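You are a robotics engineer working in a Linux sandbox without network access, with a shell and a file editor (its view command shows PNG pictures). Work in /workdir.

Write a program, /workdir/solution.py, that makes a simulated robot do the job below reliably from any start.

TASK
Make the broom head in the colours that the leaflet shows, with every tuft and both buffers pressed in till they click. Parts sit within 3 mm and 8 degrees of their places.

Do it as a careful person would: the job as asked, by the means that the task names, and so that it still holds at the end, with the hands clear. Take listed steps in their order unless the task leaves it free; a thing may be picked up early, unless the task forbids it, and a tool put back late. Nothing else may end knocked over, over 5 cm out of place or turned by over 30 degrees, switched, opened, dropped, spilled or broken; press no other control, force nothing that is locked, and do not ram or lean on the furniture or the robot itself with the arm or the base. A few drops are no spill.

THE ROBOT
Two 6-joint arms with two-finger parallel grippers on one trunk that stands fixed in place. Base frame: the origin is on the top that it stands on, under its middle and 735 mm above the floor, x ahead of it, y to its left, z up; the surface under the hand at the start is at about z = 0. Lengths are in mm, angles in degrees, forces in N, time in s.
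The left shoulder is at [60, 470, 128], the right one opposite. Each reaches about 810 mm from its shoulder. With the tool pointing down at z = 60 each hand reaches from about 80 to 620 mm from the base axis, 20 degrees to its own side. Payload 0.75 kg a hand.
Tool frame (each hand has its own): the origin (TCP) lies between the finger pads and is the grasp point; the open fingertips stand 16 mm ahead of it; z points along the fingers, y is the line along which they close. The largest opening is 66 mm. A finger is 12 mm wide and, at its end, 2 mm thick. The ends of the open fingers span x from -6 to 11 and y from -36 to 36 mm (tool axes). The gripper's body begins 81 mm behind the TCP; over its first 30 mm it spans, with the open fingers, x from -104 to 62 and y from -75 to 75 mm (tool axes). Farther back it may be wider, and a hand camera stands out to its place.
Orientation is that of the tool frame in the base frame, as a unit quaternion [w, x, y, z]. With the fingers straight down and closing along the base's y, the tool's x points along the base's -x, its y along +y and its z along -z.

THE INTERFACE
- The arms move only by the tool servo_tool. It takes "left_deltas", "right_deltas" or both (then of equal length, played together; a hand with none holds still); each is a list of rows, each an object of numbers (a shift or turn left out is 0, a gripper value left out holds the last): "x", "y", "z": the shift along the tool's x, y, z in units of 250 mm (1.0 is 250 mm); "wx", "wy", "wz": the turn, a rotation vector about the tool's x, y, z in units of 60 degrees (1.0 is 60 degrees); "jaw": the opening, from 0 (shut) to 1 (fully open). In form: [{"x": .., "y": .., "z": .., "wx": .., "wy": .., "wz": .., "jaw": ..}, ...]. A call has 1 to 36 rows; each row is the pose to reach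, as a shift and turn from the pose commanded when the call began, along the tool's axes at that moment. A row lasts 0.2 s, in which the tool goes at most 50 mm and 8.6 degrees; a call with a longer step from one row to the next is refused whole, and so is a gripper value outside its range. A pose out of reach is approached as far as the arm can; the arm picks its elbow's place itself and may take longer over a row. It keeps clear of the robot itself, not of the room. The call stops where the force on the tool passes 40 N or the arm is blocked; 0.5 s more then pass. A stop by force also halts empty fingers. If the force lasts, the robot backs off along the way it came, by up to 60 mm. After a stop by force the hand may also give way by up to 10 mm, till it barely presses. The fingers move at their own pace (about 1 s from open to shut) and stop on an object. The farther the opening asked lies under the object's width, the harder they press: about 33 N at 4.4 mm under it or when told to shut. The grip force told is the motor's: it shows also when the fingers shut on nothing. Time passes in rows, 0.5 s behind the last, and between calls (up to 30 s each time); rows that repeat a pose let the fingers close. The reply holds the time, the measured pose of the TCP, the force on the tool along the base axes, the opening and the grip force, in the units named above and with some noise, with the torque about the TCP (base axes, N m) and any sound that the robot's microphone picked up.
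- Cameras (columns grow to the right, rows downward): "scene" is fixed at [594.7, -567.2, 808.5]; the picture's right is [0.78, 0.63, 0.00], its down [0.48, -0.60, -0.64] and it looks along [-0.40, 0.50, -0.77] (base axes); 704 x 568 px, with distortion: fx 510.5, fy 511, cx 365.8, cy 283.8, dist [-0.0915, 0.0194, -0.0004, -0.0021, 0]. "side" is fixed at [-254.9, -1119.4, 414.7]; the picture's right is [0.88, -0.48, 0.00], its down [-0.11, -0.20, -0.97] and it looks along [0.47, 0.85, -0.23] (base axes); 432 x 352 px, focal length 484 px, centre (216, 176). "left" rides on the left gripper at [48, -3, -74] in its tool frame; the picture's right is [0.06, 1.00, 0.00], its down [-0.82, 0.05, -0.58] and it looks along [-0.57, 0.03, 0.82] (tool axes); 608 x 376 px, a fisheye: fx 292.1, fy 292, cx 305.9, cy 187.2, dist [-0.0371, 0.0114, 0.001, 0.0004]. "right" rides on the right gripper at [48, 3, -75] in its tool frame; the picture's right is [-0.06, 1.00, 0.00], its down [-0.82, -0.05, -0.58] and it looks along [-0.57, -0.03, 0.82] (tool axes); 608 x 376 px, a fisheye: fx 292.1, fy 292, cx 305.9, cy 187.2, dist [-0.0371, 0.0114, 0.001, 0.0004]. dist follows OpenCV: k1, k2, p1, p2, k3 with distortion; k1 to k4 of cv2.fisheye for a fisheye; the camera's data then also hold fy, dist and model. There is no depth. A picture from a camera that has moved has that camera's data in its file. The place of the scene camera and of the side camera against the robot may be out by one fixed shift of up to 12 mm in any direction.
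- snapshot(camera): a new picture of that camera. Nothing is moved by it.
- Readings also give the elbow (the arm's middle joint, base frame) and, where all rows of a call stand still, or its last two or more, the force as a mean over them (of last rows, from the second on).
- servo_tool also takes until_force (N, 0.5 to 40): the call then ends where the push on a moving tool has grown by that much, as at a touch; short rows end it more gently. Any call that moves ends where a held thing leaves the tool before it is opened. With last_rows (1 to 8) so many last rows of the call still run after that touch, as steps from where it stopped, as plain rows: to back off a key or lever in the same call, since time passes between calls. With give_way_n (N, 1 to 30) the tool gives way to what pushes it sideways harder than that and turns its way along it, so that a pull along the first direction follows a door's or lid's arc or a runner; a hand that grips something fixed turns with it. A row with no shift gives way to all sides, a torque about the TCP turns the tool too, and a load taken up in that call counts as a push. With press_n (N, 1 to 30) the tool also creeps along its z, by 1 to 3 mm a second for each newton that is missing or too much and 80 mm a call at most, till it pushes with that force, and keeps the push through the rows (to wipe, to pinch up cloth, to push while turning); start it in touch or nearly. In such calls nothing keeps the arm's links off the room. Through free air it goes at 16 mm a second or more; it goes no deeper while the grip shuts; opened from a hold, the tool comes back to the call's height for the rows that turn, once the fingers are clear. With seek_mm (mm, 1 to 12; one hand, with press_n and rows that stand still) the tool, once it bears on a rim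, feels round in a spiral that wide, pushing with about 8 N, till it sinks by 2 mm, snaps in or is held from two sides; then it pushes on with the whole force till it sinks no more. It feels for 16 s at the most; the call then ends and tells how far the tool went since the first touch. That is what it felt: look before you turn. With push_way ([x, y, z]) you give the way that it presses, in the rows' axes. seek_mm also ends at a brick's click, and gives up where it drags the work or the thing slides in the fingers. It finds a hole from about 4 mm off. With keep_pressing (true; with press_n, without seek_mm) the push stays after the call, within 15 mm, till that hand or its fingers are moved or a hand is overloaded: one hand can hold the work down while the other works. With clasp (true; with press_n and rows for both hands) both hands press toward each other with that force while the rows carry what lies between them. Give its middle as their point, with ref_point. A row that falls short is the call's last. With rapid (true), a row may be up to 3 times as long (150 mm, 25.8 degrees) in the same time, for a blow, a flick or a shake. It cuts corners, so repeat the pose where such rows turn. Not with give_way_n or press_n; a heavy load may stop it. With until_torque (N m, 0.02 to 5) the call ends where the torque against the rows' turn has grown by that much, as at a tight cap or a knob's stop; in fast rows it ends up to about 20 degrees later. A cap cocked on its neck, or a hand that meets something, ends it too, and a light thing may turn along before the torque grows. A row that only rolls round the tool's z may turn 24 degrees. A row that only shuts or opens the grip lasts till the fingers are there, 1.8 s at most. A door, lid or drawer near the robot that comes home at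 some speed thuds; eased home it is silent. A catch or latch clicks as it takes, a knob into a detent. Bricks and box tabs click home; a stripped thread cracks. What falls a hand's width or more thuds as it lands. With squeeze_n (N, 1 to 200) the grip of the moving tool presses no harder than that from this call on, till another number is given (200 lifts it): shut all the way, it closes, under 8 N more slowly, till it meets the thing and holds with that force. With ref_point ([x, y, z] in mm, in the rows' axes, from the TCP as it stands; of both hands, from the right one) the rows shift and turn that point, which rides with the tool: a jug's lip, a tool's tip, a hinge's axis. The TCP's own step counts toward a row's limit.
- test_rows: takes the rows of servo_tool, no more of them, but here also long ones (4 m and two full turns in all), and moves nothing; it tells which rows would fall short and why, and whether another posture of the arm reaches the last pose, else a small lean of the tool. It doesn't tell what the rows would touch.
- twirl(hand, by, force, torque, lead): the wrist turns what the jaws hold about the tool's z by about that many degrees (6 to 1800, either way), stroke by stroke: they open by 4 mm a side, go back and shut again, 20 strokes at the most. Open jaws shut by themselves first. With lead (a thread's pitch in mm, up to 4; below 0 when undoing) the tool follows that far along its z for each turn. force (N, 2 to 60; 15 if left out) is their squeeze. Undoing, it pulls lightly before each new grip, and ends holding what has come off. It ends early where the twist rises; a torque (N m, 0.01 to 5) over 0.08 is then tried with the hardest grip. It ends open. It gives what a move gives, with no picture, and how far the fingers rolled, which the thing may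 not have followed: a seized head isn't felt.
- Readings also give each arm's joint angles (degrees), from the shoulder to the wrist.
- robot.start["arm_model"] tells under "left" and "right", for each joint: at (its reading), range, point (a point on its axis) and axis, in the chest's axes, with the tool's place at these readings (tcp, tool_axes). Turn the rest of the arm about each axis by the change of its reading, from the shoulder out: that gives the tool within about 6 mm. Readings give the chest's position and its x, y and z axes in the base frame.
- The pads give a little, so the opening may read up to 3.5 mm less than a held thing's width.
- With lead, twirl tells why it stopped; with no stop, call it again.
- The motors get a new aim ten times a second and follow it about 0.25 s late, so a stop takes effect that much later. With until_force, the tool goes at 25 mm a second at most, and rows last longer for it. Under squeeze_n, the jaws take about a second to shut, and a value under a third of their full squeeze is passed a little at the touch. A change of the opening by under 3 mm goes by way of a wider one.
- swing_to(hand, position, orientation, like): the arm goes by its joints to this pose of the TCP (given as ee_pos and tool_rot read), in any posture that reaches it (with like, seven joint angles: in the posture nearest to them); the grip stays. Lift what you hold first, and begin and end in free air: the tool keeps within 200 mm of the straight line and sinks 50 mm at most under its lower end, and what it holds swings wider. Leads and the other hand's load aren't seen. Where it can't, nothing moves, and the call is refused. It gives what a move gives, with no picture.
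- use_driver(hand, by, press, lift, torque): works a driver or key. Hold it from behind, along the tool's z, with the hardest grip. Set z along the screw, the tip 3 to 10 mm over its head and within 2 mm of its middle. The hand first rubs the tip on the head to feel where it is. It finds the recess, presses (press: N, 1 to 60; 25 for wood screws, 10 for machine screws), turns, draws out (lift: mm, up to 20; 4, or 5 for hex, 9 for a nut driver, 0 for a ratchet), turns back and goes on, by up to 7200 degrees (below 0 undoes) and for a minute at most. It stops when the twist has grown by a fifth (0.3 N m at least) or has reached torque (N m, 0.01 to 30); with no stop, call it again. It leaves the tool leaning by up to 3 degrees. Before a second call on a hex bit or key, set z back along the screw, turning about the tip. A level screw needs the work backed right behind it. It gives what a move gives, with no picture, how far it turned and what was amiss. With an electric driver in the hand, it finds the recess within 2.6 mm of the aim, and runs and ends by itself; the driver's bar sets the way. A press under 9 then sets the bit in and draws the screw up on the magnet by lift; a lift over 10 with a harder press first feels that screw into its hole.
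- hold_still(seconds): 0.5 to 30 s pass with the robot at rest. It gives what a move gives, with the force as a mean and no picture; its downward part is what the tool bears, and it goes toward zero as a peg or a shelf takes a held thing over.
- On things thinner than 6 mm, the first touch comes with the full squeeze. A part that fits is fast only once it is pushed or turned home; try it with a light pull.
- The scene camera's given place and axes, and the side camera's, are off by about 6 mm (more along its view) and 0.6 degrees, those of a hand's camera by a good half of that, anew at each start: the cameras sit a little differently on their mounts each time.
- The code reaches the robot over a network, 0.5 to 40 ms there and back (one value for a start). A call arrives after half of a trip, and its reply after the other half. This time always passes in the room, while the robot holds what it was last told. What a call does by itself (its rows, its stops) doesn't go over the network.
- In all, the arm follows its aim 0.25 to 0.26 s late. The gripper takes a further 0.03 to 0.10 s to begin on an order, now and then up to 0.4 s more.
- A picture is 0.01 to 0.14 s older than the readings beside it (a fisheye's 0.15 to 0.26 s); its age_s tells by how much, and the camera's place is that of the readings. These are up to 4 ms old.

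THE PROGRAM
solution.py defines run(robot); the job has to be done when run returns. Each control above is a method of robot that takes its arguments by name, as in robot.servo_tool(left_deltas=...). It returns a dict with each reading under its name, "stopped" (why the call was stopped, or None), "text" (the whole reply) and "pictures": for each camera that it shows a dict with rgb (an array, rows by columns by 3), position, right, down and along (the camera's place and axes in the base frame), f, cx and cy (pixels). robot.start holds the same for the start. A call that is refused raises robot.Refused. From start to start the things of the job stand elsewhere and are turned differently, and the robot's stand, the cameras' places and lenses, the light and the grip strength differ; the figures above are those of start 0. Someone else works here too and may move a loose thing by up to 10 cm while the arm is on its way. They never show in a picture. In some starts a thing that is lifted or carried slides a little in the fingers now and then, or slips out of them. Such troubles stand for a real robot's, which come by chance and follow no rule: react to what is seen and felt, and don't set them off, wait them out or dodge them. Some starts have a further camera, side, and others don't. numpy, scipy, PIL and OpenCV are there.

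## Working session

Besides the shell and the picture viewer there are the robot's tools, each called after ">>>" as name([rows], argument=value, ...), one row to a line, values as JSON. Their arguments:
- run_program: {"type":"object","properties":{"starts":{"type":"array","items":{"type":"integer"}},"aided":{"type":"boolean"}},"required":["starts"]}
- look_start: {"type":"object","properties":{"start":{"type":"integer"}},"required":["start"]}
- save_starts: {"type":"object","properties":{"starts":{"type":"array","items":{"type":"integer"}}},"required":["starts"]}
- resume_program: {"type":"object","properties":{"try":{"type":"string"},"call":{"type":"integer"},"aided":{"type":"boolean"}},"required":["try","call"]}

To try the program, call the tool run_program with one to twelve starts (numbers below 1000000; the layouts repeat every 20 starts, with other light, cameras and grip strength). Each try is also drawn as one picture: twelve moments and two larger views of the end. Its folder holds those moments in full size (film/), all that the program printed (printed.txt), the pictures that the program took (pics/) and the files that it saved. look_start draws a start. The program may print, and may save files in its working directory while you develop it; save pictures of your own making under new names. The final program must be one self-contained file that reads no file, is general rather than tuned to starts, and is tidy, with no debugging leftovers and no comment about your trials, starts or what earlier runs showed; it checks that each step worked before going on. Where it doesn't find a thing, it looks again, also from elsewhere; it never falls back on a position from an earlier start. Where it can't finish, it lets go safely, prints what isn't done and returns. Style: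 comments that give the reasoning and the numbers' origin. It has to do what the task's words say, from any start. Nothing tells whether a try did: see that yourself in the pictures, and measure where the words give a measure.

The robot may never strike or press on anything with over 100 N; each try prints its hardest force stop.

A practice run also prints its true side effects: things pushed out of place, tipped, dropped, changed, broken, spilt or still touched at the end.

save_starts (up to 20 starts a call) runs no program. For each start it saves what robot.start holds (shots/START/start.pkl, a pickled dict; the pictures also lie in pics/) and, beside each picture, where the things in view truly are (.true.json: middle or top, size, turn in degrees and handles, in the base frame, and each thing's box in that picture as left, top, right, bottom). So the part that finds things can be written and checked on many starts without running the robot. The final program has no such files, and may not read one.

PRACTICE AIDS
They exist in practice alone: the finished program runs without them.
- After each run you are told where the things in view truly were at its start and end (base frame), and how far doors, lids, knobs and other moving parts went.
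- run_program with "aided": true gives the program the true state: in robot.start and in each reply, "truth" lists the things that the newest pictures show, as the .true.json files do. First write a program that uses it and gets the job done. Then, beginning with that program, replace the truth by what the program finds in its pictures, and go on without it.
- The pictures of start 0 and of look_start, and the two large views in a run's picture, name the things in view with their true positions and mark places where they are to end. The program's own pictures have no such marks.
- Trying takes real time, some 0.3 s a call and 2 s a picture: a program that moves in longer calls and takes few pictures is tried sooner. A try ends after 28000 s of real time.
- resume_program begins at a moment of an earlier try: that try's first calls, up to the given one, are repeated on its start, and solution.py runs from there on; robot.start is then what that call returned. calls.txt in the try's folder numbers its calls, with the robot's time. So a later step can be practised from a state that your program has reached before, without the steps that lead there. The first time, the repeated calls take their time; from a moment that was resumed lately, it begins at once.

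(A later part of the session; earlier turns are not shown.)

View /workdir/runs/031_start81/film.png

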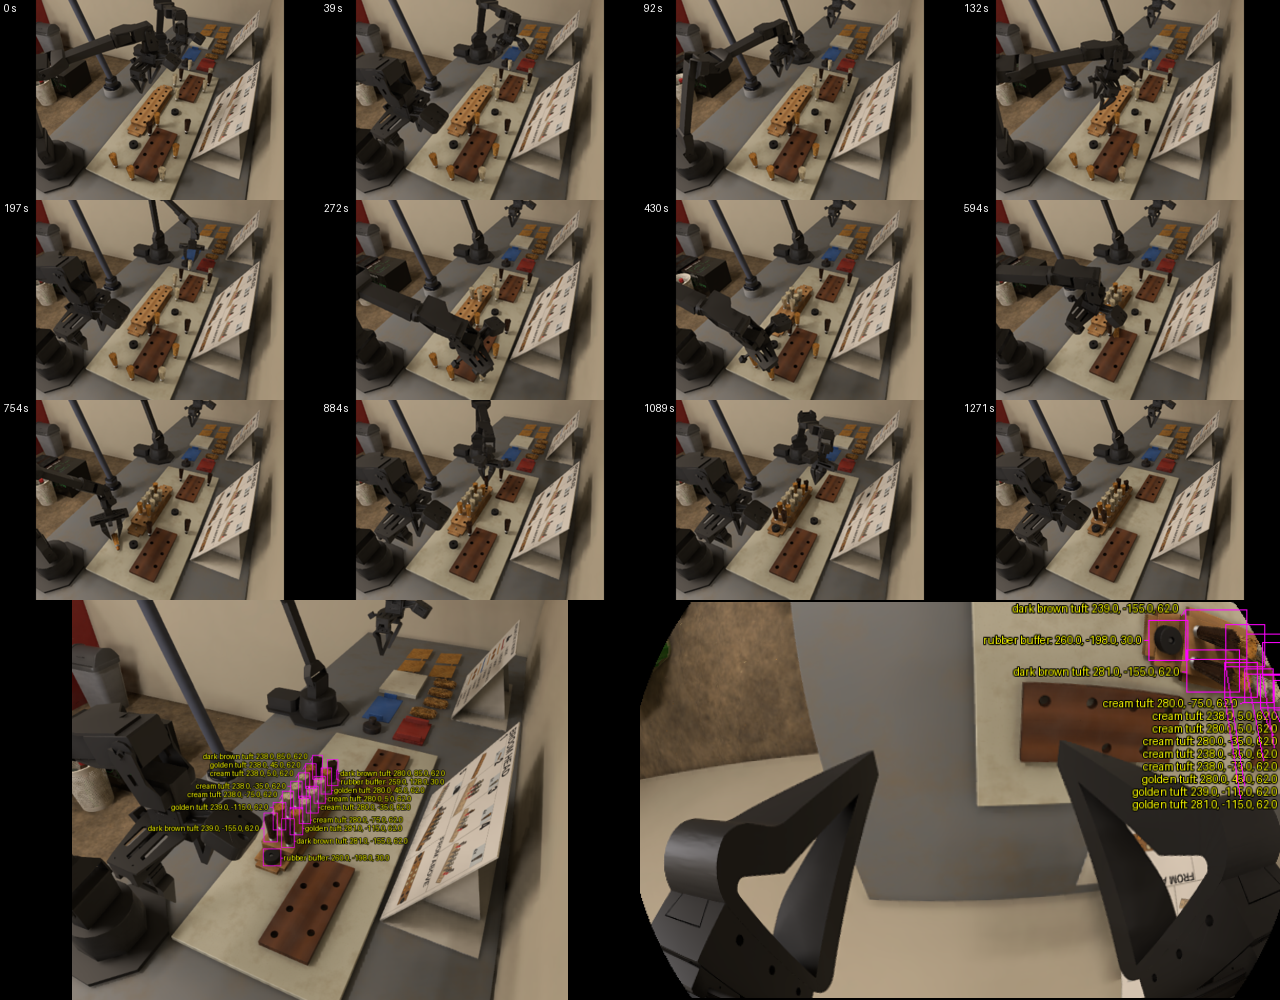

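```bash
cd /workdir; ls runs/031_start82; ls runs/031_start82/pics | wc -l; tail -5 runs/031_start82/calls.txt | cut -c1-300; grep -n -i -E "stop|thud|pop" runs/031_start8[12]/calls.txt runs/031_start7[59]/calls.txt | cut -c1-250 | head -20
```

```text
calls.txt
film
film.png
pics
printed.txt
solution.py
248
821 1116.2 s servo_tool
822 1116.9 s swing_to
823 1120.2 s servo_tool
824 1121.2 s servo_tool
825 1121.9 s swing_to
```

```bash
cd /workdir && for s in 81 82; do echo == $s; ls runs/031_start$s/pics/*.png | sed 's/.*\///' | tail -45 | tr '\n' ' '; echo; done; awk '{printf "%s:%s ", $1, substr($4,1,4)}' runs/031_start82/calls.txt | tail -c 1800; cat mont.py | head -20
```

```text
== 81
616_right.png 635_right.png 645_right.png 648_right.png 666_left.png 676_left.png 679_left.png 701_left.png 711_left.png 714_left.png 738_right.png 747_right.png 750_right.png 771_right.png 780_right.png 783_right.png 800_right.png 803_right.png 814_right.png 836_left.png 839_left.png 852_left.png 855_left.png 858_left.png 861_left.png 864_left.png 867_left.png 870_left.png 873_left.png 876_left.png 879_left.png 882_left.png 885_left.png 888_left.png 891_left.png 898_right.png 901_right.png 911_right.png 927_left.png 930_left.png 941_left.png 959_left.png 962_left.png 968_right.png 971_right.png 
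== 82
543_right.png 546_right.png 558_right.png 561_right.png 577_right.png 588_right.png 591_right.png 609_right.png 619_right.png 622_right.png 645_left.png 655_left.png 658_left.png 676_left.png 685_left.png 688_left.png 709_right.png 718_right.png 721_right.png 739_right.png 742_right.png 752_right.png 774_left.png 777_left.png 787_left.png 790_left.png 793_left.png 796_left.png 799_left.png 802_left.png 805_left.png 808_left.png 811_left.png 814_left.png 818_left.png 821_left.png 824_left.png 827_left.png 830_left.png 833_left.png 843_left.png 864_left.png 867_left.png 873_right.png 876_right.png 
626:serv 627:serv 628:serv 629:serv 630:serv 631:serv 632:serv 633:hold 634:snap 635:serv 636:hold 637:snap 638:serv 639:serv 640:serv 641:serv 642:serv 643:serv 644:serv 645:serv 646:serv 647:serv 648:serv 649:serv 650:serv 651:serv 652:serv 653:serv 654:swin 655:serv 656:hold 657:snap 658:serv 659:serv 660:serv 661:serv 662:serv 663:serv 664:serv 665:hold 666:snap 667:serv 668:hold 669:snap 670:serv 671:serv 672:serv 673:serv 674:serv 675:serv 676:serv 677:serv 678:serv 679:serv 680:serv 681:serv 682:serv 683:serv 684:serv 685:hold 686:snap 687:serv 688:hold 689:snap 690:serv 691:serv 692:serv 693:serv 694:serv 695:serv 696:serv 697:serv 698:hold 699:snap 700:serv 701:serv 702:serv 703:serv 704:serv 705:serv 706:serv 707:serv 708:serv 709:serv 710:serv 711:serv 712:serv 713:serv 714:serv 715:serv 716:serv 717:swin 718:serv 719:hold 720:snap 721:serv 722:hold 723:snap 724:serv 725:serv 726:serv 727:serv 728:serv 729:serv 730:swin 731:serv 732:hold 733:snap 734:serv 735:hold 736:snap 737:serv 738:hold 739:snap 740:serv 741:hold 742:snap 743:serv 744:hold 745:snap 746:serv 747:hold 748:snap 749:serv 750:hold 751:snap 752:serv 753:hold 754:snap 755:serv 756:hold 757:snap 758:serv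 759:hold 760:snap 761:serv 762:hold 763:snap 764:serv 765:hold 766:snap 767:serv 768:hold 769:snap 770:serv 771:hold 772:snap 773:serv 774:hold 775:snap 776:serv 777:hold 778:snap 779:serv 780:serv 781:serv 782:serv 783:serv 784:serv 785:serv 786:serv 787:hold 788:snap 789:serv 790:serv 791:serv 792:serv 793:serv 794:serv 795:serv 796:serv 797:serv 798:serv 799:serv 800:serv 801:serv 802:serv 803:serv 804:serv 805:serv 806:serv 807:hold 808:snap 809:serv 810:hold 811:snap 812:serv 813:serv 814:swin 815:serv 816:hold 817:snap 818:serv 819:hold 820:snap 821:serv 822:swin 823:serv 824:serv 825:swin import sys, cv2, numpy as np
def mont(files, cols, out, scale=1.0, labels=None):
    ims=[cv2.imread(f) if isinstance(f,str) else f for f in files]
    ims=[cv2.resize(i,None,fx=scale,fy=scale,interpolation=cv2.INTER_CUBIC if scale>1 else cv2.INTER_AREA) for i in ims]
    h=max(i.shape[0] for i in ims); w=max(i.shape[1] for i in ims)
    rows=(len(ims)+cols-1)//cols
    M=np.zeros((rows*h,cols*w,3),np.uint8)
    for k,i in enumerate(ims):
        i=i.copy()
        if labels: cv2.putText(i,str(labels[k]),(4,16),0,0.55,(0,255,255),2)
        M[k//cols*h:k//cols*h+i.shape[0],k%cols*w:k%cols*w+i.shape[1]]=i
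    cv2.imwrite(out,M)
if __name__=='__main__':
    mont(sys.argv[4:],int(sys.argv[2]),sys.argv[1],float(sys.argv[3]),[f.split('/')[-1][:-4] for f in sys.argv[4:]])
```

```bash
cd /workdir && A=runs/031_start81/pics; B=runs/031_start82/pics; python mont.py v/miss.png 3 0.75 $A/836_left.png $A/839_left.png $A/855_left.png $A/927_left.png $A/930_left.png $A/941_left.png $B/774_left.png $B/777_left.png $B/790_left.png $B/830_left.png $B/833_left.png $B/843_left.png
```

```text
(no output)
```

View /workdir/v/miss.png

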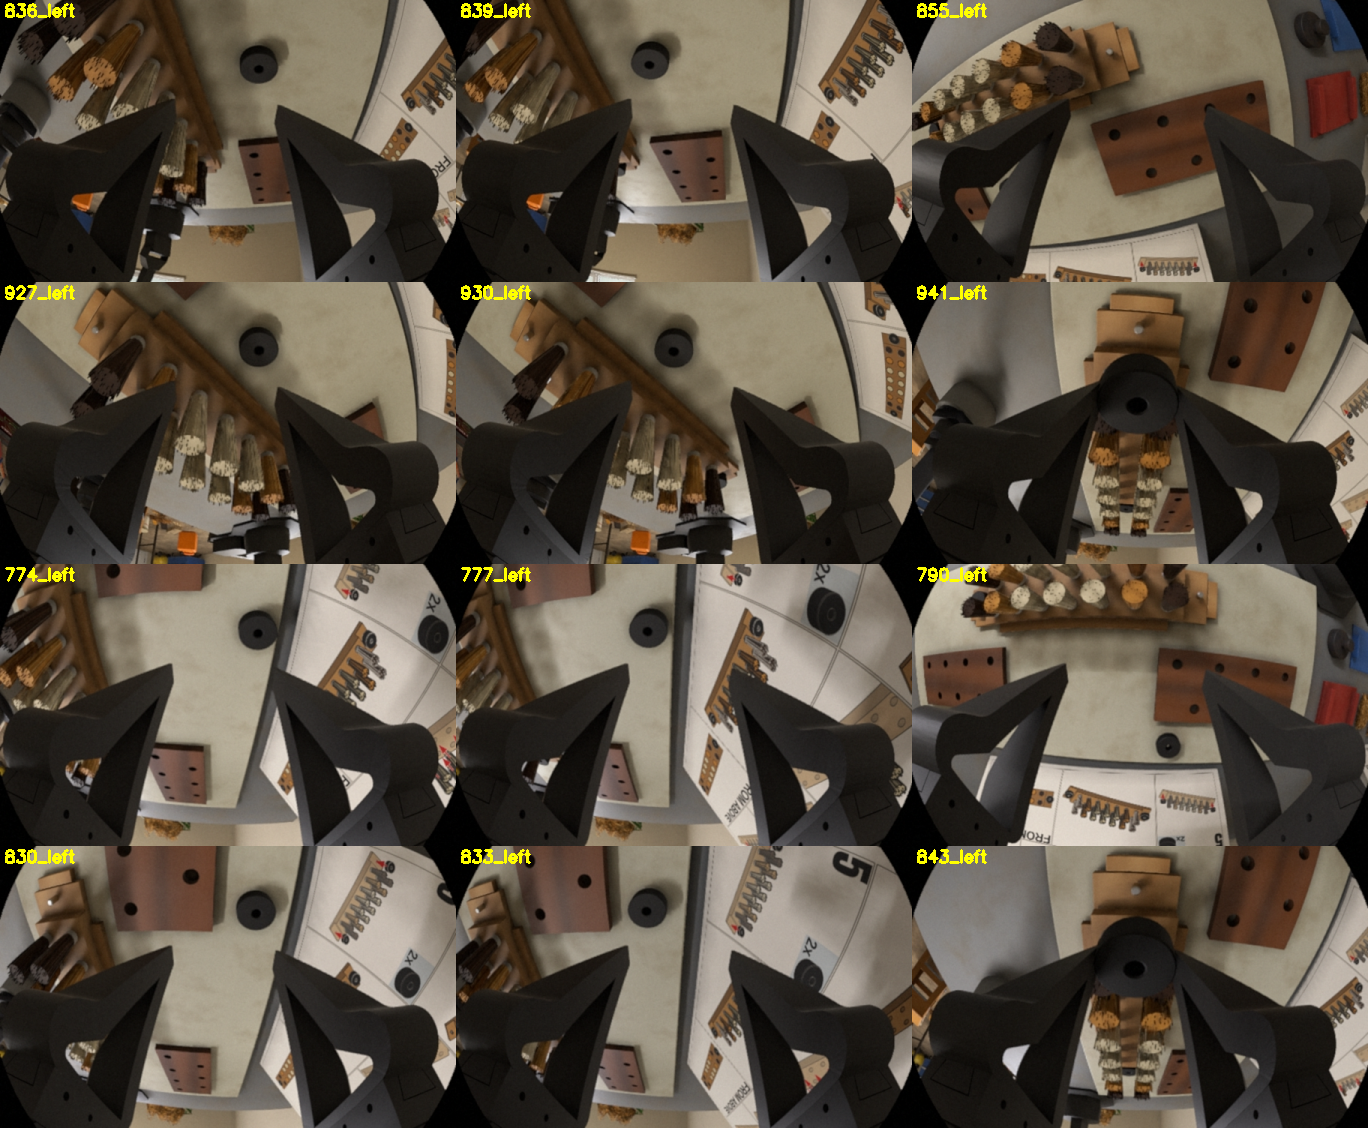

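```bash
cd /workdir && cat src/d_fit.py
```

```text
# A tuft from the tip of its peg up: peg, metal ferrule, cone of bristles. A buffer is a disc with a bore.
PEG_R, PEG_LENGTH, FERRULE_R, FERRULE_TO, HEAD_R, HEAD_TO, TUFT_LENGTH = 5.7, 13.5, 7.8, 22.0, 12.3, 78.0, 80.0
TAPER = (HEAD_R - FERRULE_R) / (HEAD_TO - FERRULE_TO)
BUFFER_R, BUFFER_HEIGHT, BORE_R = 17.15, 16.0, 4.1
STRETCH = np.linspace(-1, 1, 5)         # an outline is made of stretches of five points


def ramp(x, zero, one):
    return np.clip((x - zero) / (one - zero), 0, 1)


def cone_radius(h):
    return FERRULE_R + TAPER * (h - FERRULE_TO)


SECTIONS = np.array([(2, PEG_R), (PEG_LENGTH, FERRULE_R)]       # (height, radius) along a tuft
                    + [(h, cone_radius(h)) for h in np.linspace(FERRULE_TO, HEAD_TO, 7)])


def outline_table(rims, flanks):
    """Stretches of a round part's outline as rows of (h, r, angle, side, then what they count for).

    Angles go round the axis from the side that faces the eye. The last five numbers: weight as a
    colour edge seen end-on and from the side, the same as a silhouette, and the side that metal is on.
    """
    rows = [(h, r, a + 0.33 * STRETCH, 0, *use) for h, r, angles, use in rims for a in angles]
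    rows += [(h, r, 0, side, *use) for h, r, use in flanks for side in (-1, 1)]
    return np.array([np.broadcast_arrays(*row, STRETCH)[:-1] for row in rows]).transpose(1, 0, 2)


NEAR, FAR, ROUND = (-0.8, 0, 0.8), (2.2, 3.14, 4.08), np.arange(8) * np.pi / 4
TUFT_OUTLINE = outline_table(
    [(0, PEG_R, NEAR, (0, 0.4, 0, 0, 0)),
     (PEG_LENGTH, FERRULE_R, NEAR, (0, 2, 0, 0, 1)), (FERRULE_TO, FERRULE_R, NEAR, (0, 2, 0, 0, -1)),
     (HEAD_TO, HEAD_R, NEAR, (0.7, 0.5, 1, 0, 0)), (HEAD_TO + 1, HEAD_R, FAR, (0.7, 0.7, 1, 1, 0))],
    [(6 + 4 * STRETCH, PEG_R, (0, 0.4, 0, 0, 0))]
    + [(h + 5 * STRETCH, cone_radius(h + 5 * STRETCH), (0, 1, 0, 1, 0)) for h in (29, 42, 55, 68)])
BUFFER_OUTLINE = outline_table(
    [(BUFFER_HEIGHT, BORE_R, ROUND, (1, 1, 0, 0, 0)), (BUFFER_HEIGHT, BUFFER_R, FAR, (1, 1, 1, 1, 0)),
     (0, BUFFER_R, NEAR, (1, 1, 1, 1, 0))],
    [(8 + 7 * STRETCH, BUFFER_R, (0, 1, 0, 1, 0))])


class Part:
    """A tuft or a buffer: the middle of its underside (foot) and the way its axis points from there."""

    def __init__(self, kind, foot, axis=UP):
        self.kind, self.foot, self.axis = kind, np.array(foot, float), np.array(axis, float)
        self.is_tuft = kind != "buffer"
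        self.length = TUFT_LENGTH if self.is_tuft else BUFFER_HEIGHT

    @property
    def upright(self):
        return self.axis[2] > 0.97      # 14 degrees, as far as a rack's hole lets a tuft lean

    @property
    def middle(self):
        return self.at(self.length / 2)

    def at(self, h):
        return self.foot + np.multiply.outer(h, self.axis)

    def radius(self, h):
        return cone_radius(np.clip(h, FERRULE_TO, TUFT_LENGTH)) if self.is_tuft else BUFFER_R

    def sits_in(self, seat):
        """A buffer may hang askew on its pin; a tuft that is deep in a hole cannot lean, whatever it seems to do."""
        straight = self.upright or not self.is_tuft or self.foot[2] < seat.foot[2] + HOLE_DEPTH / 2
        return self.kind == seat.kind and straight and math.dist(self.foot[:2], seat.foot[:2]) < 5

    def doubles(self, others):
        """Two tufts cannot stand nearer than one is thick at its middle; such a fit is the other one seen amiss."""
        return any(all(part.is_tuft and part.upright for part in (self, other))
                   and math.dist(self.middle[:2], other.middle[:2]) < 18 for other in others)

    def out_of(self, p, axes):
        """From the frame of a tool with this pose into the base frame."""
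        return Part(self.kind, p + axes @ self.foot, axes @ self.axis)

    def into(self, p, axes):
        return Part(self.kind, (self.foot - p) @ axes, self.axis @ axes)

    def distance(self, points):
        """From points to the part's surface; below 0 inside."""
        h = (points - self.foot) @ self.axis
        across = np.linalg.norm(points - self.at(h), axis=-1) - self.radius(h)
        along = np.abs(h - self.length / 2) - self.length / 2
        return np.hypot(np.maximum(across, 0), np.maximum(along, 0)) + np.minimum(np.maximum(across, along), 0)


def outline_match(view, kind, feet, axes, blur, held=False):
    """For each of many poses of a part: how much of its outline the view bears out, and of how much.

    An outline counts where colour changes across it in one sense all along a stretch, where the
    part's own kind ends at it, and where the ferrule makes it bluer on one side (lighter or darker).
    """
    h, r, angle, side, *use = BUFFER_OUTLINE if kind == "buffer" else TUFT_OUTLINE
    edge_end_on, edge_side, shape_end_on, shape_side, metal = (x[:, 0] for x in use)
    up = np.sum((view.eye - feet) * axes, axis=1, keepdims=True)
    front = view.eye - feet - up * axes
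    away = np.linalg.norm(front, axis=1, keepdims=True) + 1e-9
    front /= away
    # A cone's flanks are seen where the line of sight grazes it; from near its axis its head hides them.
    reach = BUFFER_R + 0 * up if kind == "buffer" else cone_radius(up)
    angle = (angle + side * np.arccos(np.clip(reach / away, -1, 1))[..., None])[..., None]
    sideways = ramp(away / np.maximum(up, 1e-9), 0.17, 0.32)
    feet, axes, front = (x[:, None, None] for x in (feet, axes, front))
    centres = feet + h[..., None] * axes
    pixels = view.project(centres + r[..., None] * (np.cos(angle) * front + np.sin(angle) * np.cross(axes, front)))
    normal = np.gradient(pixels, axis=2)[..., ::-1] * [1, -1]
    normal /= np.linalg.norm(normal, axis=-1, keepdims=True) + 1e-9
    tones = view.tones(blur)
    change = (view.at(tones, pixels + normal) - view.at(tones, pixels - normal)).mean(axis=2) * blur / 2
    bluer = change @ [0, 1, 0.3]
    metallic = metal * bluer * (1 + 0.5 * np.abs(change[..., 0]) / (np.abs(bluer) + 0.015))
    step = np.where(metal, metallic, np.linalg.norm(change, axis=-1))
    edge = step / (np.abs(step) + 0.12)     # one strong edge must not outweigh the rest
    # The silhouette is tested 2 mm to either side of the outline.
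    middle = feet + axes * (BUFFER_HEIGHT / 2 if kind == "buffer" else 55)
    outward = np.sign(np.sum((pixels - view.project(middle)) * normal, axis=-1, keepdims=True)) * normal
    outward *= 2 * blur * view.focal[0] / np.linalg.norm(centres - view.eye, axis=-1, keepdims=True)
    own = view.evidence[KINDS.index(kind)]
    shape = (view.at(own, pixels - outward) - view.at(own, pixels + outward)).mean(axis=2) / 255
    seen = 1.0 if held else view.shows(centres, pixels).all(axis=2)
    edge_weight = seen * (edge_end_on + sideways * (edge_side - edge_end_on))
    shape_weight = seen * (shape_end_on + sideways * (shape_side - shape_end_on)) * 0.6
    return np.sum(edge * edge_weight + shape * shape_weight, axis=1), np.sum(edge_weight + shape_weight, axis=1)


def match(views, kind, feet, axes, blur, held=False):
    """For each pose, how well the views bear out its outline: about 1 for a true one, little where little is seen."""
    feet, axes = np.broadcast_arrays(np.atleast_2d(feet), np.atleast_2d(axes))
    found, sought = np.sum([outline_match(view, kind, feet, axes, blur, held) for view in views], axis=0)
    return found / (sought + 4) / (0.36 if kind == "cream" else 0.55)     # cream has faint edges on the board


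def climb(score, start, steps, rounds):
    """Pattern search with a score that takes many rows at once: the best arguments near start."""
    best, steps = np.array(start, float), np.array(steps, float)
    one = np.concatenate([np.eye(len(best)), -np.eye(len(best))])
    moves = np.unique(np.concatenate([one, (one[:, None] + one).reshape(-1, len(best))]), axis=0)
    moves = moves[np.argsort(np.abs(moves).sum(axis=1))]        # a tie goes to standing still
    for _ in range(rounds):
        for _ in range(8):
            k = score(best + moves * steps).argmax()
            if k == 0:
                break
            best = best + moves[k] * steps
        steps /= 2
    return best


def square(reach, step):
    """Level shifts on a grid."""
    return level_grid(*[np.arange(-reach, reach + 0.01, step)] * 2, 0).reshape(-1, 3)


def fit_upright(views, part, reach=6.0):
    """Slide an upright part to where it matches best, and give that match."""
    feet = part.foot + square(reach, 1.5)
    foot = feet[match(views, part.kind, feet, UP, 1.4).argmax()]
    xy = climb(lambda v: match(views, part.kind, np.c_[v, np.full(len(v), foot[2])], UP, 0.8), foot[:2], [0.6] * 2, 3)
    part.foot, part.axis = np.r_[xy, foot[2]], UP
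    return match(views, part.kind, part.foot, UP, 0.8)[0]


def bend(part, across, v):
    """Poses near the part's: rows of v move its two ends along two ways across it, and all of it lengthwise."""
    low, high = (16, HEAD_TO) if part.is_tuft else (-24, BUFFER_HEIGHT)
    top = part.at(high) + v[:, :2] @ across
    axes = top - part.at(low) - v[:, 2:4] @ across
    axes /= np.linalg.norm(axes, axis=1, keepdims=True)
    return top - (high - v[:, 4:]) * axes, axes


def fit_free(views, part, bench):
    """Move and turn a part that lies or leans to where it matches best and is borne, and give that match."""
    side = unit(np.cross(part.axis, [0.01, 0, 1]))
    across = np.array([side, np.cross(side, part.axis)])

    def score(v, blur):
        poses = bend(part, across, v)
        return match(views, part.kind, *poses, blur) - bench.unrest(part.kind, *poses)

    v = np.zeros(5)
    for blur, step, rounds in ((2.0, 2.5, 1), (1.4, 1.2, 1), (0.8, 0.6, 2)):
        v = climb(lambda v: score(v, blur), v, [step] * 5, rounds)
    quality, (feet, axes) = score(v[None], 0.8)[0], bend(part, across, v[None])
    part.foot, part.axis = feet[0] + np.clip(-bench.clearances(part.kind, feet, axes).min(), 0, 3) * UP, axes[0]
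    return quality


def fit_held(view, part, spread=1.0):
    """Move a part that is about there in the hand to where the view shows it, and give the match.

    One view tells little about depth. So the part is taken to sit within the usual mm of where it was
    gripped, and only a much better match may put it far from there, as after a slide or a knock.
    """
    closing = view.tool[1][:, 1]
    across = np.array([np.cross(closing, part.axis), closing])
    usual = np.array([1, 1.2, 2, 3, 3] if part.is_tuft else [2.5, 1.2, 2.5, 1.2, 2])
    possible = spread * np.array([10, 2.5, 18, 8, 8] if part.is_tuft else [10, 2.5, 12, 3, 6])

    def score(v, blur):
        unusual = np.log1p((v / usual) ** 2).sum(axis=1)
        return match([view], part.kind, *bend(part, across, v), blur, held=True) - 0.04 * unusual

    v = np.zeros(5)
    for moved in ([0, 2], [0, 4], [2, 3], [0, 4]):      # two numbers at a time, over all that is possible
        trials = np.tile(v, (169, 1))
        trials[:, moved] += square(1, 1 / 6)[:, :2] * possible[moved]
        v = trials[score(trials, 2.0).argmax()]
    for blur, step, rounds in ((1.6, 1.0, 1), (1.0, 0.5, 3)):
        v = climb(lambda v: score(v, blur), v, [step] * 5, rounds)
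    (part.foot,), (part.axis,) = bend(part, across, v[None])
    return match([view], part.kind, part.foot, part.axis, 1.0, held=True)[0]
```

```bash
cd /workdir && cat src/e_find.py
```

```text
class Bench:
    """The things that stay put. BOXES are in the stock's frame: (x, y) of the middle, half sizes, top."""

    BOXES = np.array([(82.5, 0, 167.5, 400, MAT_Z), (125, 230, 50, 115, RACK_Z), (125, -230, 50, 115, RACK_Z),
                      (0, 0, 52, 122, STEP_Z), (0, 0, 30, 190, STEP_Z), (0, 0, 38, 175, STEP_Z),
                      (0, 0, 38, 140, STOCK_Z)])
    SHEET, SHEET_SLOPE = (420, 297), 60     # the leaflet is an A3 sheet on a sloping stand

    def __init__(self, stock, arms):
        self.stock, self.arms, self.sheet, self.parts = stock, arms, None, []

    def among(self, parts):
        """The bench with these parts on it, for another one to rest on."""
        bench = copy.copy(self)
        bench.parts = list(parts)
        return bench

    @property
    def seats(self):
        """Where the tip of a peg rests in each hole: the stock's 14, then the racks', which go through."""
        racks = [np.c_[RACK_HOLES + rack, np.full(7, MAT_Z - STOCK_Z)] for rack in self.BOXES[1:3, :2]]
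        return self.stock.at(np.concatenate([np.c_[STOCK_HOLES, np.full(14, -HOLE_DEPTH)]] + racks))

    def height(self, points, margin=0.0):
        """The top of what lies under these points; the table is at 0."""
        local = self.stock.local(points)
        top = np.zeros(local.shape[:-1])
        for x, y, half_x, half_y, z in self.BOXES:
            over = (np.abs(local[..., 0] - x) < half_x + margin) & (np.abs(local[..., 1] - y) < half_y + margin)
            top = np.where(over, np.maximum(top, z), top)
        return top

    def clearances(self, kind, feet, axes):
        """For poses of a part: how far it is from the bench and the parts on it, at several places along it."""
        if kind == "buffer":        # round the rim of its lower face
            side = np.cross(axes, [0.01, 0, 1])
            side /= np.linalg.norm(side, axis=1, keepdims=True)
            rim = ring(8)[:, :2] @ np.stack([side, np.cross(side, axes)], axis=1) * (BUFFER_R - 2)
            points, radii = (feet + (axes[:, 2:] < 0) * BUFFER_HEIGHT * axes)[:, None] + rim, 0
        else:
            points, radii = feet[:, None] + SECTIONS[:, :1] * axes[:, None], SECTIONS[:, 1]
        gaps = points[..., 2] - radii * np.hypot(axes[:, :1], axes[:, 1:2]) - self.height(points, -2)
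        middle = points.mean(axis=(0, 1))
        for part in self.parts:
            if math.dist(part.middle[:2], middle[:2]) < 100:
                gaps = np.minimum(gaps, part.distance(points) - radii)
        return gaps

    def unrest(self, kind, feet, axes):
        """A cost for poses that sink into the bench or are not borne on both sides of their middle.

        It grows slowly, as a part may also lean on something that is not known.
        """
        gaps = self.clearances(kind, feet, axes)
        halves = (gaps, gaps) if kind == "buffer" else (gaps[:, :6], gaps[:, 4:])
        return sum(0.03 * np.log1p((half.min(axis=1) / 2.5) ** 2) for half in halves)

    def laid_down(self, middles, headings):
        """(feet, axes) of tufts over these points that point these ways and lie as low as they can."""
        level = np.c_[np.cos(headings), np.sin(headings), 0 * headings]
        along = SECTIONS[:, 0] - TUFT_LENGTH / 2
        least = self.height(middles[:, None] + along[:, None] * level[:, None]) + SECTIONS[:, 1]
        slopes = np.arange(-0.6, 0.61, 0.04)
        # What has to be low is its centre of weight, 5 mm from the middle toward the head.
        heights = (least[:, None] - slopes[:, None] * (along - 5)).max(axis=2)
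        rise = slopes[heights.argmin(axis=1)][:, None]
        axes = level * np.sqrt(1 - rise ** 2) + rise * UP
        return np.c_[middles[:, :2], heights.min(axis=1) - 5 * rise[:, 0]] - TUFT_LENGTH / 2 * axes, axes

    def distance_to_uprights(self, points):
        """From points to the leaflet on its stand, the arms' feet and the camera post; below 0 inside."""
        corner, axes = self.sheet
        along, up, out = np.moveaxis((points - corner) @ axes, -1, 0)
        gaps = [np.maximum(np.maximum(out, np.abs(along) - self.SHEET[0] / 2), np.maximum(-up, up - self.SHEET[1]))]
        post = [((0, 0), 50, 62), ((0, 0), 34, 110), ((0, 0), 18, 200)]     # farther up it leans back out of the way
        for centre, radius, top in post + [(arm.shoulder[:2], 105, 90) for arm in self.arms]:
            gaps.append(np.maximum(np.linalg.norm(points[..., :2] - centre, axis=-1) - radius, points[..., 2] - top))
        return np.min(gaps, axis=0)

    def interpret(self, view):
        """Give a view its evidence: for each of KINDS a picture, 0 to 255, of what looks like it.

        Colours are ratios to the board's colour, which takes out light, exposure and cast. Typical logs
        (lightness, red-green, green-blue): cream (0, .04, .07), golden (-.6, .36, .72), dark (-1.6, .33,
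        .27), rubber (-1.35, 0, -.08), stock (-.2, .25, .32), rack (-.85, .4, .25). Cream is so near the
        board's colour that the grain of the bristles has to be there too.
        """
        points = self.stock.at(level_grid(np.arange(-75, 245, 12), np.arange(-390, 391, 12), MAT_Z - STOCK_Z))
        bare = points[(self.height(points, 12) == MAT_Z) & view.shows(points)]
        bare = bare[np.argsort(np.linalg.norm(bare - view.eye, axis=1))[:300]]
        if len(bare) >= 20:
            view.arm.board_colour = np.median(view.sample(view.rgb, bare), axis=0)
        view.board_colour = view.arm.board_colour
        colour = view.rgb / view.board_colour
        r, g, b = np.log(smooth(colour, 1) + 0.02).transpose(2, 0, 1)
        light, red, yellow = (r + g + b) / 3, r - g, g - b
        grey = np.log(colour.mean(axis=2) + 0.1)
        grain = smooth(np.abs(smooth(grey, 0.7) - smooth(grey, 1.8)), 2)
        cream = (ramp(red + yellow, 0.02, 0.07) * ramp(red + yellow, 0.34, 0.26) * ramp(red, -0.01, 0.015)
                 * ramp(yellow, -0.03, 0.01) * ramp(light, -0.85, -0.55) * ramp(grain, 0.007, 0.014))
        golden = ramp(yellow, 0.42, 0.56) * ramp(red, 0.6, 0.5) * ramp(light, -1.7, -1.4)
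        matte = light + red + yellow        # a sheen takes as much from the colour as it adds to the lightness
        dark = ramp(matte, -0.45, -0.7) * ramp(red, 0.12, 0.2) * ramp(red, 0.6, 0.5) * ramp(yellow, 0.62, 0.5)
        rubber = ramp(light, -0.85, -1.1) * ramp(red, 0.14, 0.08)
        # Thin lines are only mixed colours at edges.
        view.evidence = [(255 * smooth(cv2.morphologyEx(x, cv2.MORPH_OPEN, np.ones((5, 5))), 0.8)).astype(np.uint8)
                         for x in (cream, golden, dark, rubber)]
        return view

    def find_sheet(self, views):
        """Place the leaflet by its light lower edge against the table behind the board, then by its sides."""
        xs, ys = np.arange(252.0, 330), np.arange(-150.0, 151, 6) - self.stock.place[1]
        light = np.log(mosaic(views, self.stock.at(level_grid(xs, ys, 4 - STOCK_Z))).mean(axis=2) + 0.05)
        rise = np.clip(np.nan_to_num(ndimage.gaussian_filter1d(light, 1.5, axis=0, order=1)), -0.1, 0.1)
        columns, slants = np.arange(len(ys)), np.tan(np.radians(np.arange(-8, 8.1, 0.5)))
        rows = np.arange(len(xs))[:, None, None] - slants[:, None] * (ys - ys.mean())
        lines = ndimage.map_coordinates(rise, [rows, columns + 0 * rows], order=1).mean(axis=2)
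        i, k = np.unravel_index(lines.argmax(), lines.shape)
        foot = self.stock.at([xs[i], ys.mean(), 4 - STOCK_Z])
        # Its axes: to the right as it is read, up along the slope, and out of the paper.
        axes = rz(self.stock.place[3] + math.degrees(math.atan(slants[k])) - 90) @ rx(self.SHEET_SLOPE)
        half = self.SHEET[0] // 2
        along = np.arange(-half - 130.0, half + 131, 2)
        light = np.log(mosaic(views, foot + level_grid(along, np.arange(6, 80, 6), 0) @ axes.T).mean(axis=2) + 0.05)
        rise = np.nan_to_num(ndimage.gaussian_filter1d(light, 1.5, axis=0, order=1)).mean(axis=1)
        self.sheet = foot + axes[:, 0] * (along[(rise[:-half] - rise[half:]).argmax()] + half), axes

    def read_leaflet(self, views):
        """The kind of tuft for each of STOCK_HOLES, from the panel "from above"; None if it is not plain.

        The panel is the sheet's lower right one. It draws the stock as a bar of 134 by 29 mm with
        the tufts as dots, 15.1 by 15.8 mm apart, which are told by their colour against the wood.
        """
        foot, axes = self.sheet
        picture = mosaic(views, foot + level_grid(np.arange(35.0, 215), np.arange(25.0, 110), 0) @ axes.T)
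        logs = np.nan_to_num(np.log(picture + 0.05)).astype(np.float32)
        bar = np.pad(np.full((134, 29), 1 / (134 * 29)), 6, constant_values=-1 / (146 * 41 - 134 * 29))
        fits = cv2.matchTemplate(-logs[..., 2], bar.astype(np.float32), cv2.TM_CCORR)
        middle = np.array(np.unravel_index(fits.argmax(), fits.shape)) + (np.array(bar.shape) - 1) / 2
        dots = middle + STOCK_HOLES[:, ::-1] * [-15.1 / 40, 15.8 / 42]
        dot, left, right = (View.at(smooth(logs, 1.0), (dots + [shift, 0])[:, ::-1]) for shift in (0, -7.5, 7.5))
        red, _, blue = (dot - (left + right) / 2).T
        kinds = np.select([(blue > 0.35) & (red > 0), (blue < 0.2) & (red > -0.05), red < -0.25], KINDS[:3], "")
        return kinds.tolist() if fits.max() > 0.5 and all(kinds) else None


def mosaic(views, points):
    """The median colour of the points in the views that show them from near; NaN where none does."""
    colours = np.array([np.where((view.shows(points) & (np.linalg.norm(points - view.eye, axis=-1) < 430))[..., None],
                                 view.sample(view.rgb, points) / view.board_colour, np.nan) for view in views])
    count = np.sum(~np.isnan(colours), axis=0)
    ordered = np.sort(colours, axis=0)      # NaN sorts last
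    return sum(np.take_along_axis(ordered, k[None], axis=0)[0] for k in (np.maximum(count - 1, 0) // 2, count // 2)) / 2


def occupancy(views, points):
    """For each kind, 0 to 1: how well the views agree that it fills these points.

    A view in which a point looks like another part says nothing, as that part may stand in the way.
    """
    votes = np.zeros((5, len(points)), np.float32)
    for view in views:
        weight = ramp(np.linalg.norm(points - view.eye, axis=1), 450, 300)
        near = np.flatnonzero(weight)
        if len(near):
            pixels = view.project(points[near])
            weight = weight[near] * view.shows(points[near], pixels)
            looks = np.array([view.at(layer, pixels) for layer in view.evidence]) / 255
            votes[:, near] += weight * np.vstack([looks, np.clip(1 - looks.sum(axis=0), 0, 1)])
    return votes[:4] / (votes[:4] + 1.5 * votes[4] + 0.6)


def colours(view, points):
    """For each kind, 0 to 1: how much these points look like it in this view."""
    return {kind: view.sample(layer, points).mean() / 255 for kind, layer in zip(KINDS, view.evidence)}


def views_of(views, part, most=7):
    """The nearest views that show most of the part."""
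    points = part.at(np.linspace(0, part.length, 5))
    shown = [view for view in views if view.shows(points).mean() > 0.55]
    return sorted(shown, key=lambda view: np.linalg.norm(view.eye - points[2]))[:most]


def without(view, parts):
    """A copy of the view that is blind behind these parts and on their outlines, which must prove no other part."""
    reach = view.clear.copy()
    for part in parts:
        side = unit(np.cross(part.axis, [1, 0.1, 0.01]))
        spokes = ring(12)[:, :2] @ [side, np.cross(side, part.axis)]
        rings = np.array([part.at(h) + part.radius(h) * spokes for h in np.linspace(0, part.length, 7)])
        if np.all((rings - view.eye) @ view.axes[:, 2] > 0):
            pixels = view.project(rings).round().astype(np.int32)
            depths = np.linalg.norm(rings.mean(axis=1) - view.eye, axis=1)
            own = np.full_like(reach, 255)
            for k in np.argsort(-depths[1:]):
                depth = min(depths[k:k + 2].min() / view.DEPTH_STEP, 255)
                cv2.fillConvexPoly(own, cv2.convexHull(pixels[k:k + 2].reshape(-1, 2)), int(depth))
            width = int(4 * view.focal[0] / depths[3]) + 1      # 4 mm
            cv2.polylines(own, [cv2.convexHull(pixels.reshape(-1, 2)), pixels[-1]], True, 0, width)
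            reach = np.minimum(reach, own)
    view = copy.copy(view)
    view.clear = reach
    return view


def fit_lying(views, bench, kind, spot):
    """Some fits (match, part) of a part that lies or leans near spot."""
    n = np.arange(400)
    z = 1 - 1.4 * (n + 0.5) / len(n)        # a spiral of directions, down to 24 degrees under the level
    ways = np.c_[np.sqrt(1 - z * z) * np.cos(2.4 * n), np.sqrt(1 - z * z) * np.sin(2.4 * n), z]
    if kind == "buffer":
        ways = ways[z > -0.1][::2]
        families = [(spot - ways * BUFFER_HEIGHT / 2, ways)]
    else:
        # Either its bristles pass through the spot, at any slope, or it lies on the bench near there.
        heights, places, headings = np.arange(28, 74, 9), spot + square(32, 4), np.radians(np.arange(0, 360, 10))
        axes = np.tile(ways, (len(heights), 1))
        families = [(spot - axes * np.repeat(heights, len(ways))[:, None], axes),
                    bench.laid_down(np.repeat(places, len(headings), axis=0), np.tile(headings, len(places)))]
    starts = []
    for feet, axes in families:
        unrest = bench.unrest(kind, feet, axes)
        if kind != "buffer":
            along = 6, 28, 39, 51, 63, 74       # the peg and the bristles
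            sign = np.mean([occupancy(views, feet + h * axes)[KINDS.index(kind)] for h in along], axis=0)
            best = np.argsort(unrest - sign)[:250]
            feet, axes, unrest = feet[best], axes[best], unrest[best]
        scores = match(views, kind, feet, axes, 2.0) - unrest
        starts += zip(scores, feet, axes)
    starts.sort(key=first, reverse=True)
    # Which end is the head shows only in the details, so the best poses that differ are all refined.
    tried = []
    for _, foot, axis in starts:
        if len(tried) < 3 and all(math.dist(foot, other) > 14 for other in tried):
            tried.append(foot)
            part = Part(kind, foot, axis)
            yield fit_free(views, part, bench), part


def fit_seated(views, bench, kind):
    """Fits (match, part) of tufts that stand in the stock, where their neighbours hide most of them.

    The rim of an empty hole matches by up to 0.7, a tuft in it by 0.9 or more.
    """
    for seat in bench.seats[:len(STOCK_HOLES)] if kind != "buffer" else ():
        part = Part(kind, seat)
        shown = views_of(views, part)
        if shown and (quality := fit_upright(shown, part, 3)) > 0.8 and math.dist(part.foot, seat) < 4:
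            yield quality, part


class Search:
    """Finds loose parts in a set of views: the occupancy proposes poses, and their outlines decide."""

    PITCH, ORIGIN = 5.0, np.array([110.0, -570.0, 5.0])     # the grid covers the board and a hand's width round it

    def __init__(self, views, bench, known):
        self.views, self.bench, self.known = views, bench, list(known)
        self.grid = self.ORIGIN + self.PITCH * np.moveaxis(np.indices((104, 229, 24)), 0, -1)
        self.free = (self.grid[..., 2] > bench.height(self.grid, 3) + 1) & (bench.distance_to_uprights(self.grid) > 6)
        self.volume = np.zeros((4,) + self.free.shape, np.float32)

    def weigh(self):
        self.volume[:, self.free] = occupancy(self.views, self.grid[self.free])
        for part in self.known:
            self.erase(part)

    def filled(self, kind, points):
        cells = np.moveaxis((points - self.ORIGIN) / self.PITCH, -1, 0)
        return ndimage.map_coordinates(self.volume[KINDS.index(kind)], cells, order=1)

    def fill(self, part):
        """How well the part's kind fills it; 0 if another kind does better, as outlines are alike in all tufts."""
        fills = {kind: self.filled(kind, part.at(np.linspace(0.4, 0.9, 6) * part.length)).mean() for kind in KINDS}
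        return fills[part.kind] * (max(fills, key=fills.get) == part.kind)

    def erase(self, part):
        middle = ((part.middle - self.ORIGIN) / self.PITCH).astype(int)
        near = tuple(slice(max(0, k - 14), k + 15) for k in middle)
        self.volume[(slice(None),) + near] *= part.distance(self.grid[near]) > 6

    def upright(self, kind):
        """Parts that stand on what is under them, or in a hole there."""
        floor = self.grid[:, :, 0] * [1, 1, 0]
        floor[..., 2] = self.bench.height(floor)
        if kind == "buffer":        # a black disc with none around it
            r = self.PITCH * np.hypot(*np.mgrid[-6:7, -6:7])
            disc, around = r < 15, (r > 24) & (r < 32)
            signs = ndimage.convolve(self.filled(kind, floor + 11 * UP), disc / disc.sum() - around / around.sum())
        else:
            signs = smooth(np.mean([self.filled(kind, floor + h * UP) for h in range(30, 67, 9)], axis=0), 0.7)
        for place in peaks(signs, 7, 0.3)[:12]:
            x, y, z = floor[place]
            heights = {z, float(self.bench.height(floor[place], 6)), float(self.bench.height(floor[place], -6))}
            if kind != "buffer":
                heights |= {seat[2] for seat in self.bench.seats if math.dist(seat[:2], (x, y)) < 8}
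            parts = [Part(kind, (x, y, z)) for z in heights]
            views = views_of(self.views, parts[0])
            if len(views) >= 2:
                yield max(((fit_upright(views, part), part) for part in parts), key=first)

    def tilted(self, kind, most):
        """Parts at any angle through the densest spots that are left."""
        for cell in peaks(ndimage.gaussian_filter(self.volume[KINDS.index(kind)], 1.0), 7, 0.25)[:most]:
            views = views_of(self.views, Part("buffer", self.grid[cell]))
            if len(views) >= 2:
                yield from fit_lying(views, self.bench.among(self.known), kind, self.grid[cell])

    def parts(self, wanted, least):
        """The parts that match by least or more, the best first, and as many of each kind as wanted at the most."""
        wanted, doubtful, before = dict(wanted), [], len(self.known)

        def candidates(find):
            return [found for kind in KINDS if wanted[kind] for found in find(kind)]

        def take(found, limit, fill=0.2):
            for quality, part in sorted(found, key=first, reverse=True):
                believed = quality > limit(part) and self.fill(part) > fill and not part.doubles(self.known)
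                if believed and wanted[part.kind] > 0:
                    wanted[part.kind] -= 1
                    self.known.append(part)
                    self.erase(part)
                else:
                    doubtful.append((quality, part))

        self.weigh()
        # A buffer that leans on an edge still matches a level one by 0.85.
        take(candidates(self.upright), lambda part: 0.65 if part.is_tuft else 0.9)
        if any(wanted.values()):
            self.views = [without(view, self.known) for view in self.views]
            self.weigh()
            take(candidates(lambda kind: fit_seated(self.views, self.bench, kind)), lambda part: least, 0.1)
            take(doubtful + candidates(lambda kind: self.tilted(kind, 4 + 2 * wanted[kind])), lambda part: least)
        return self.known[before:]


def peaks(values, width, least):
    """Indices of the local maxima above least, highest first."""
    found = np.argwhere((values == ndimage.maximum_filter(values, width)) & (values > least))
    return sorted(map(tuple, found), key=lambda index: -values[index])
```

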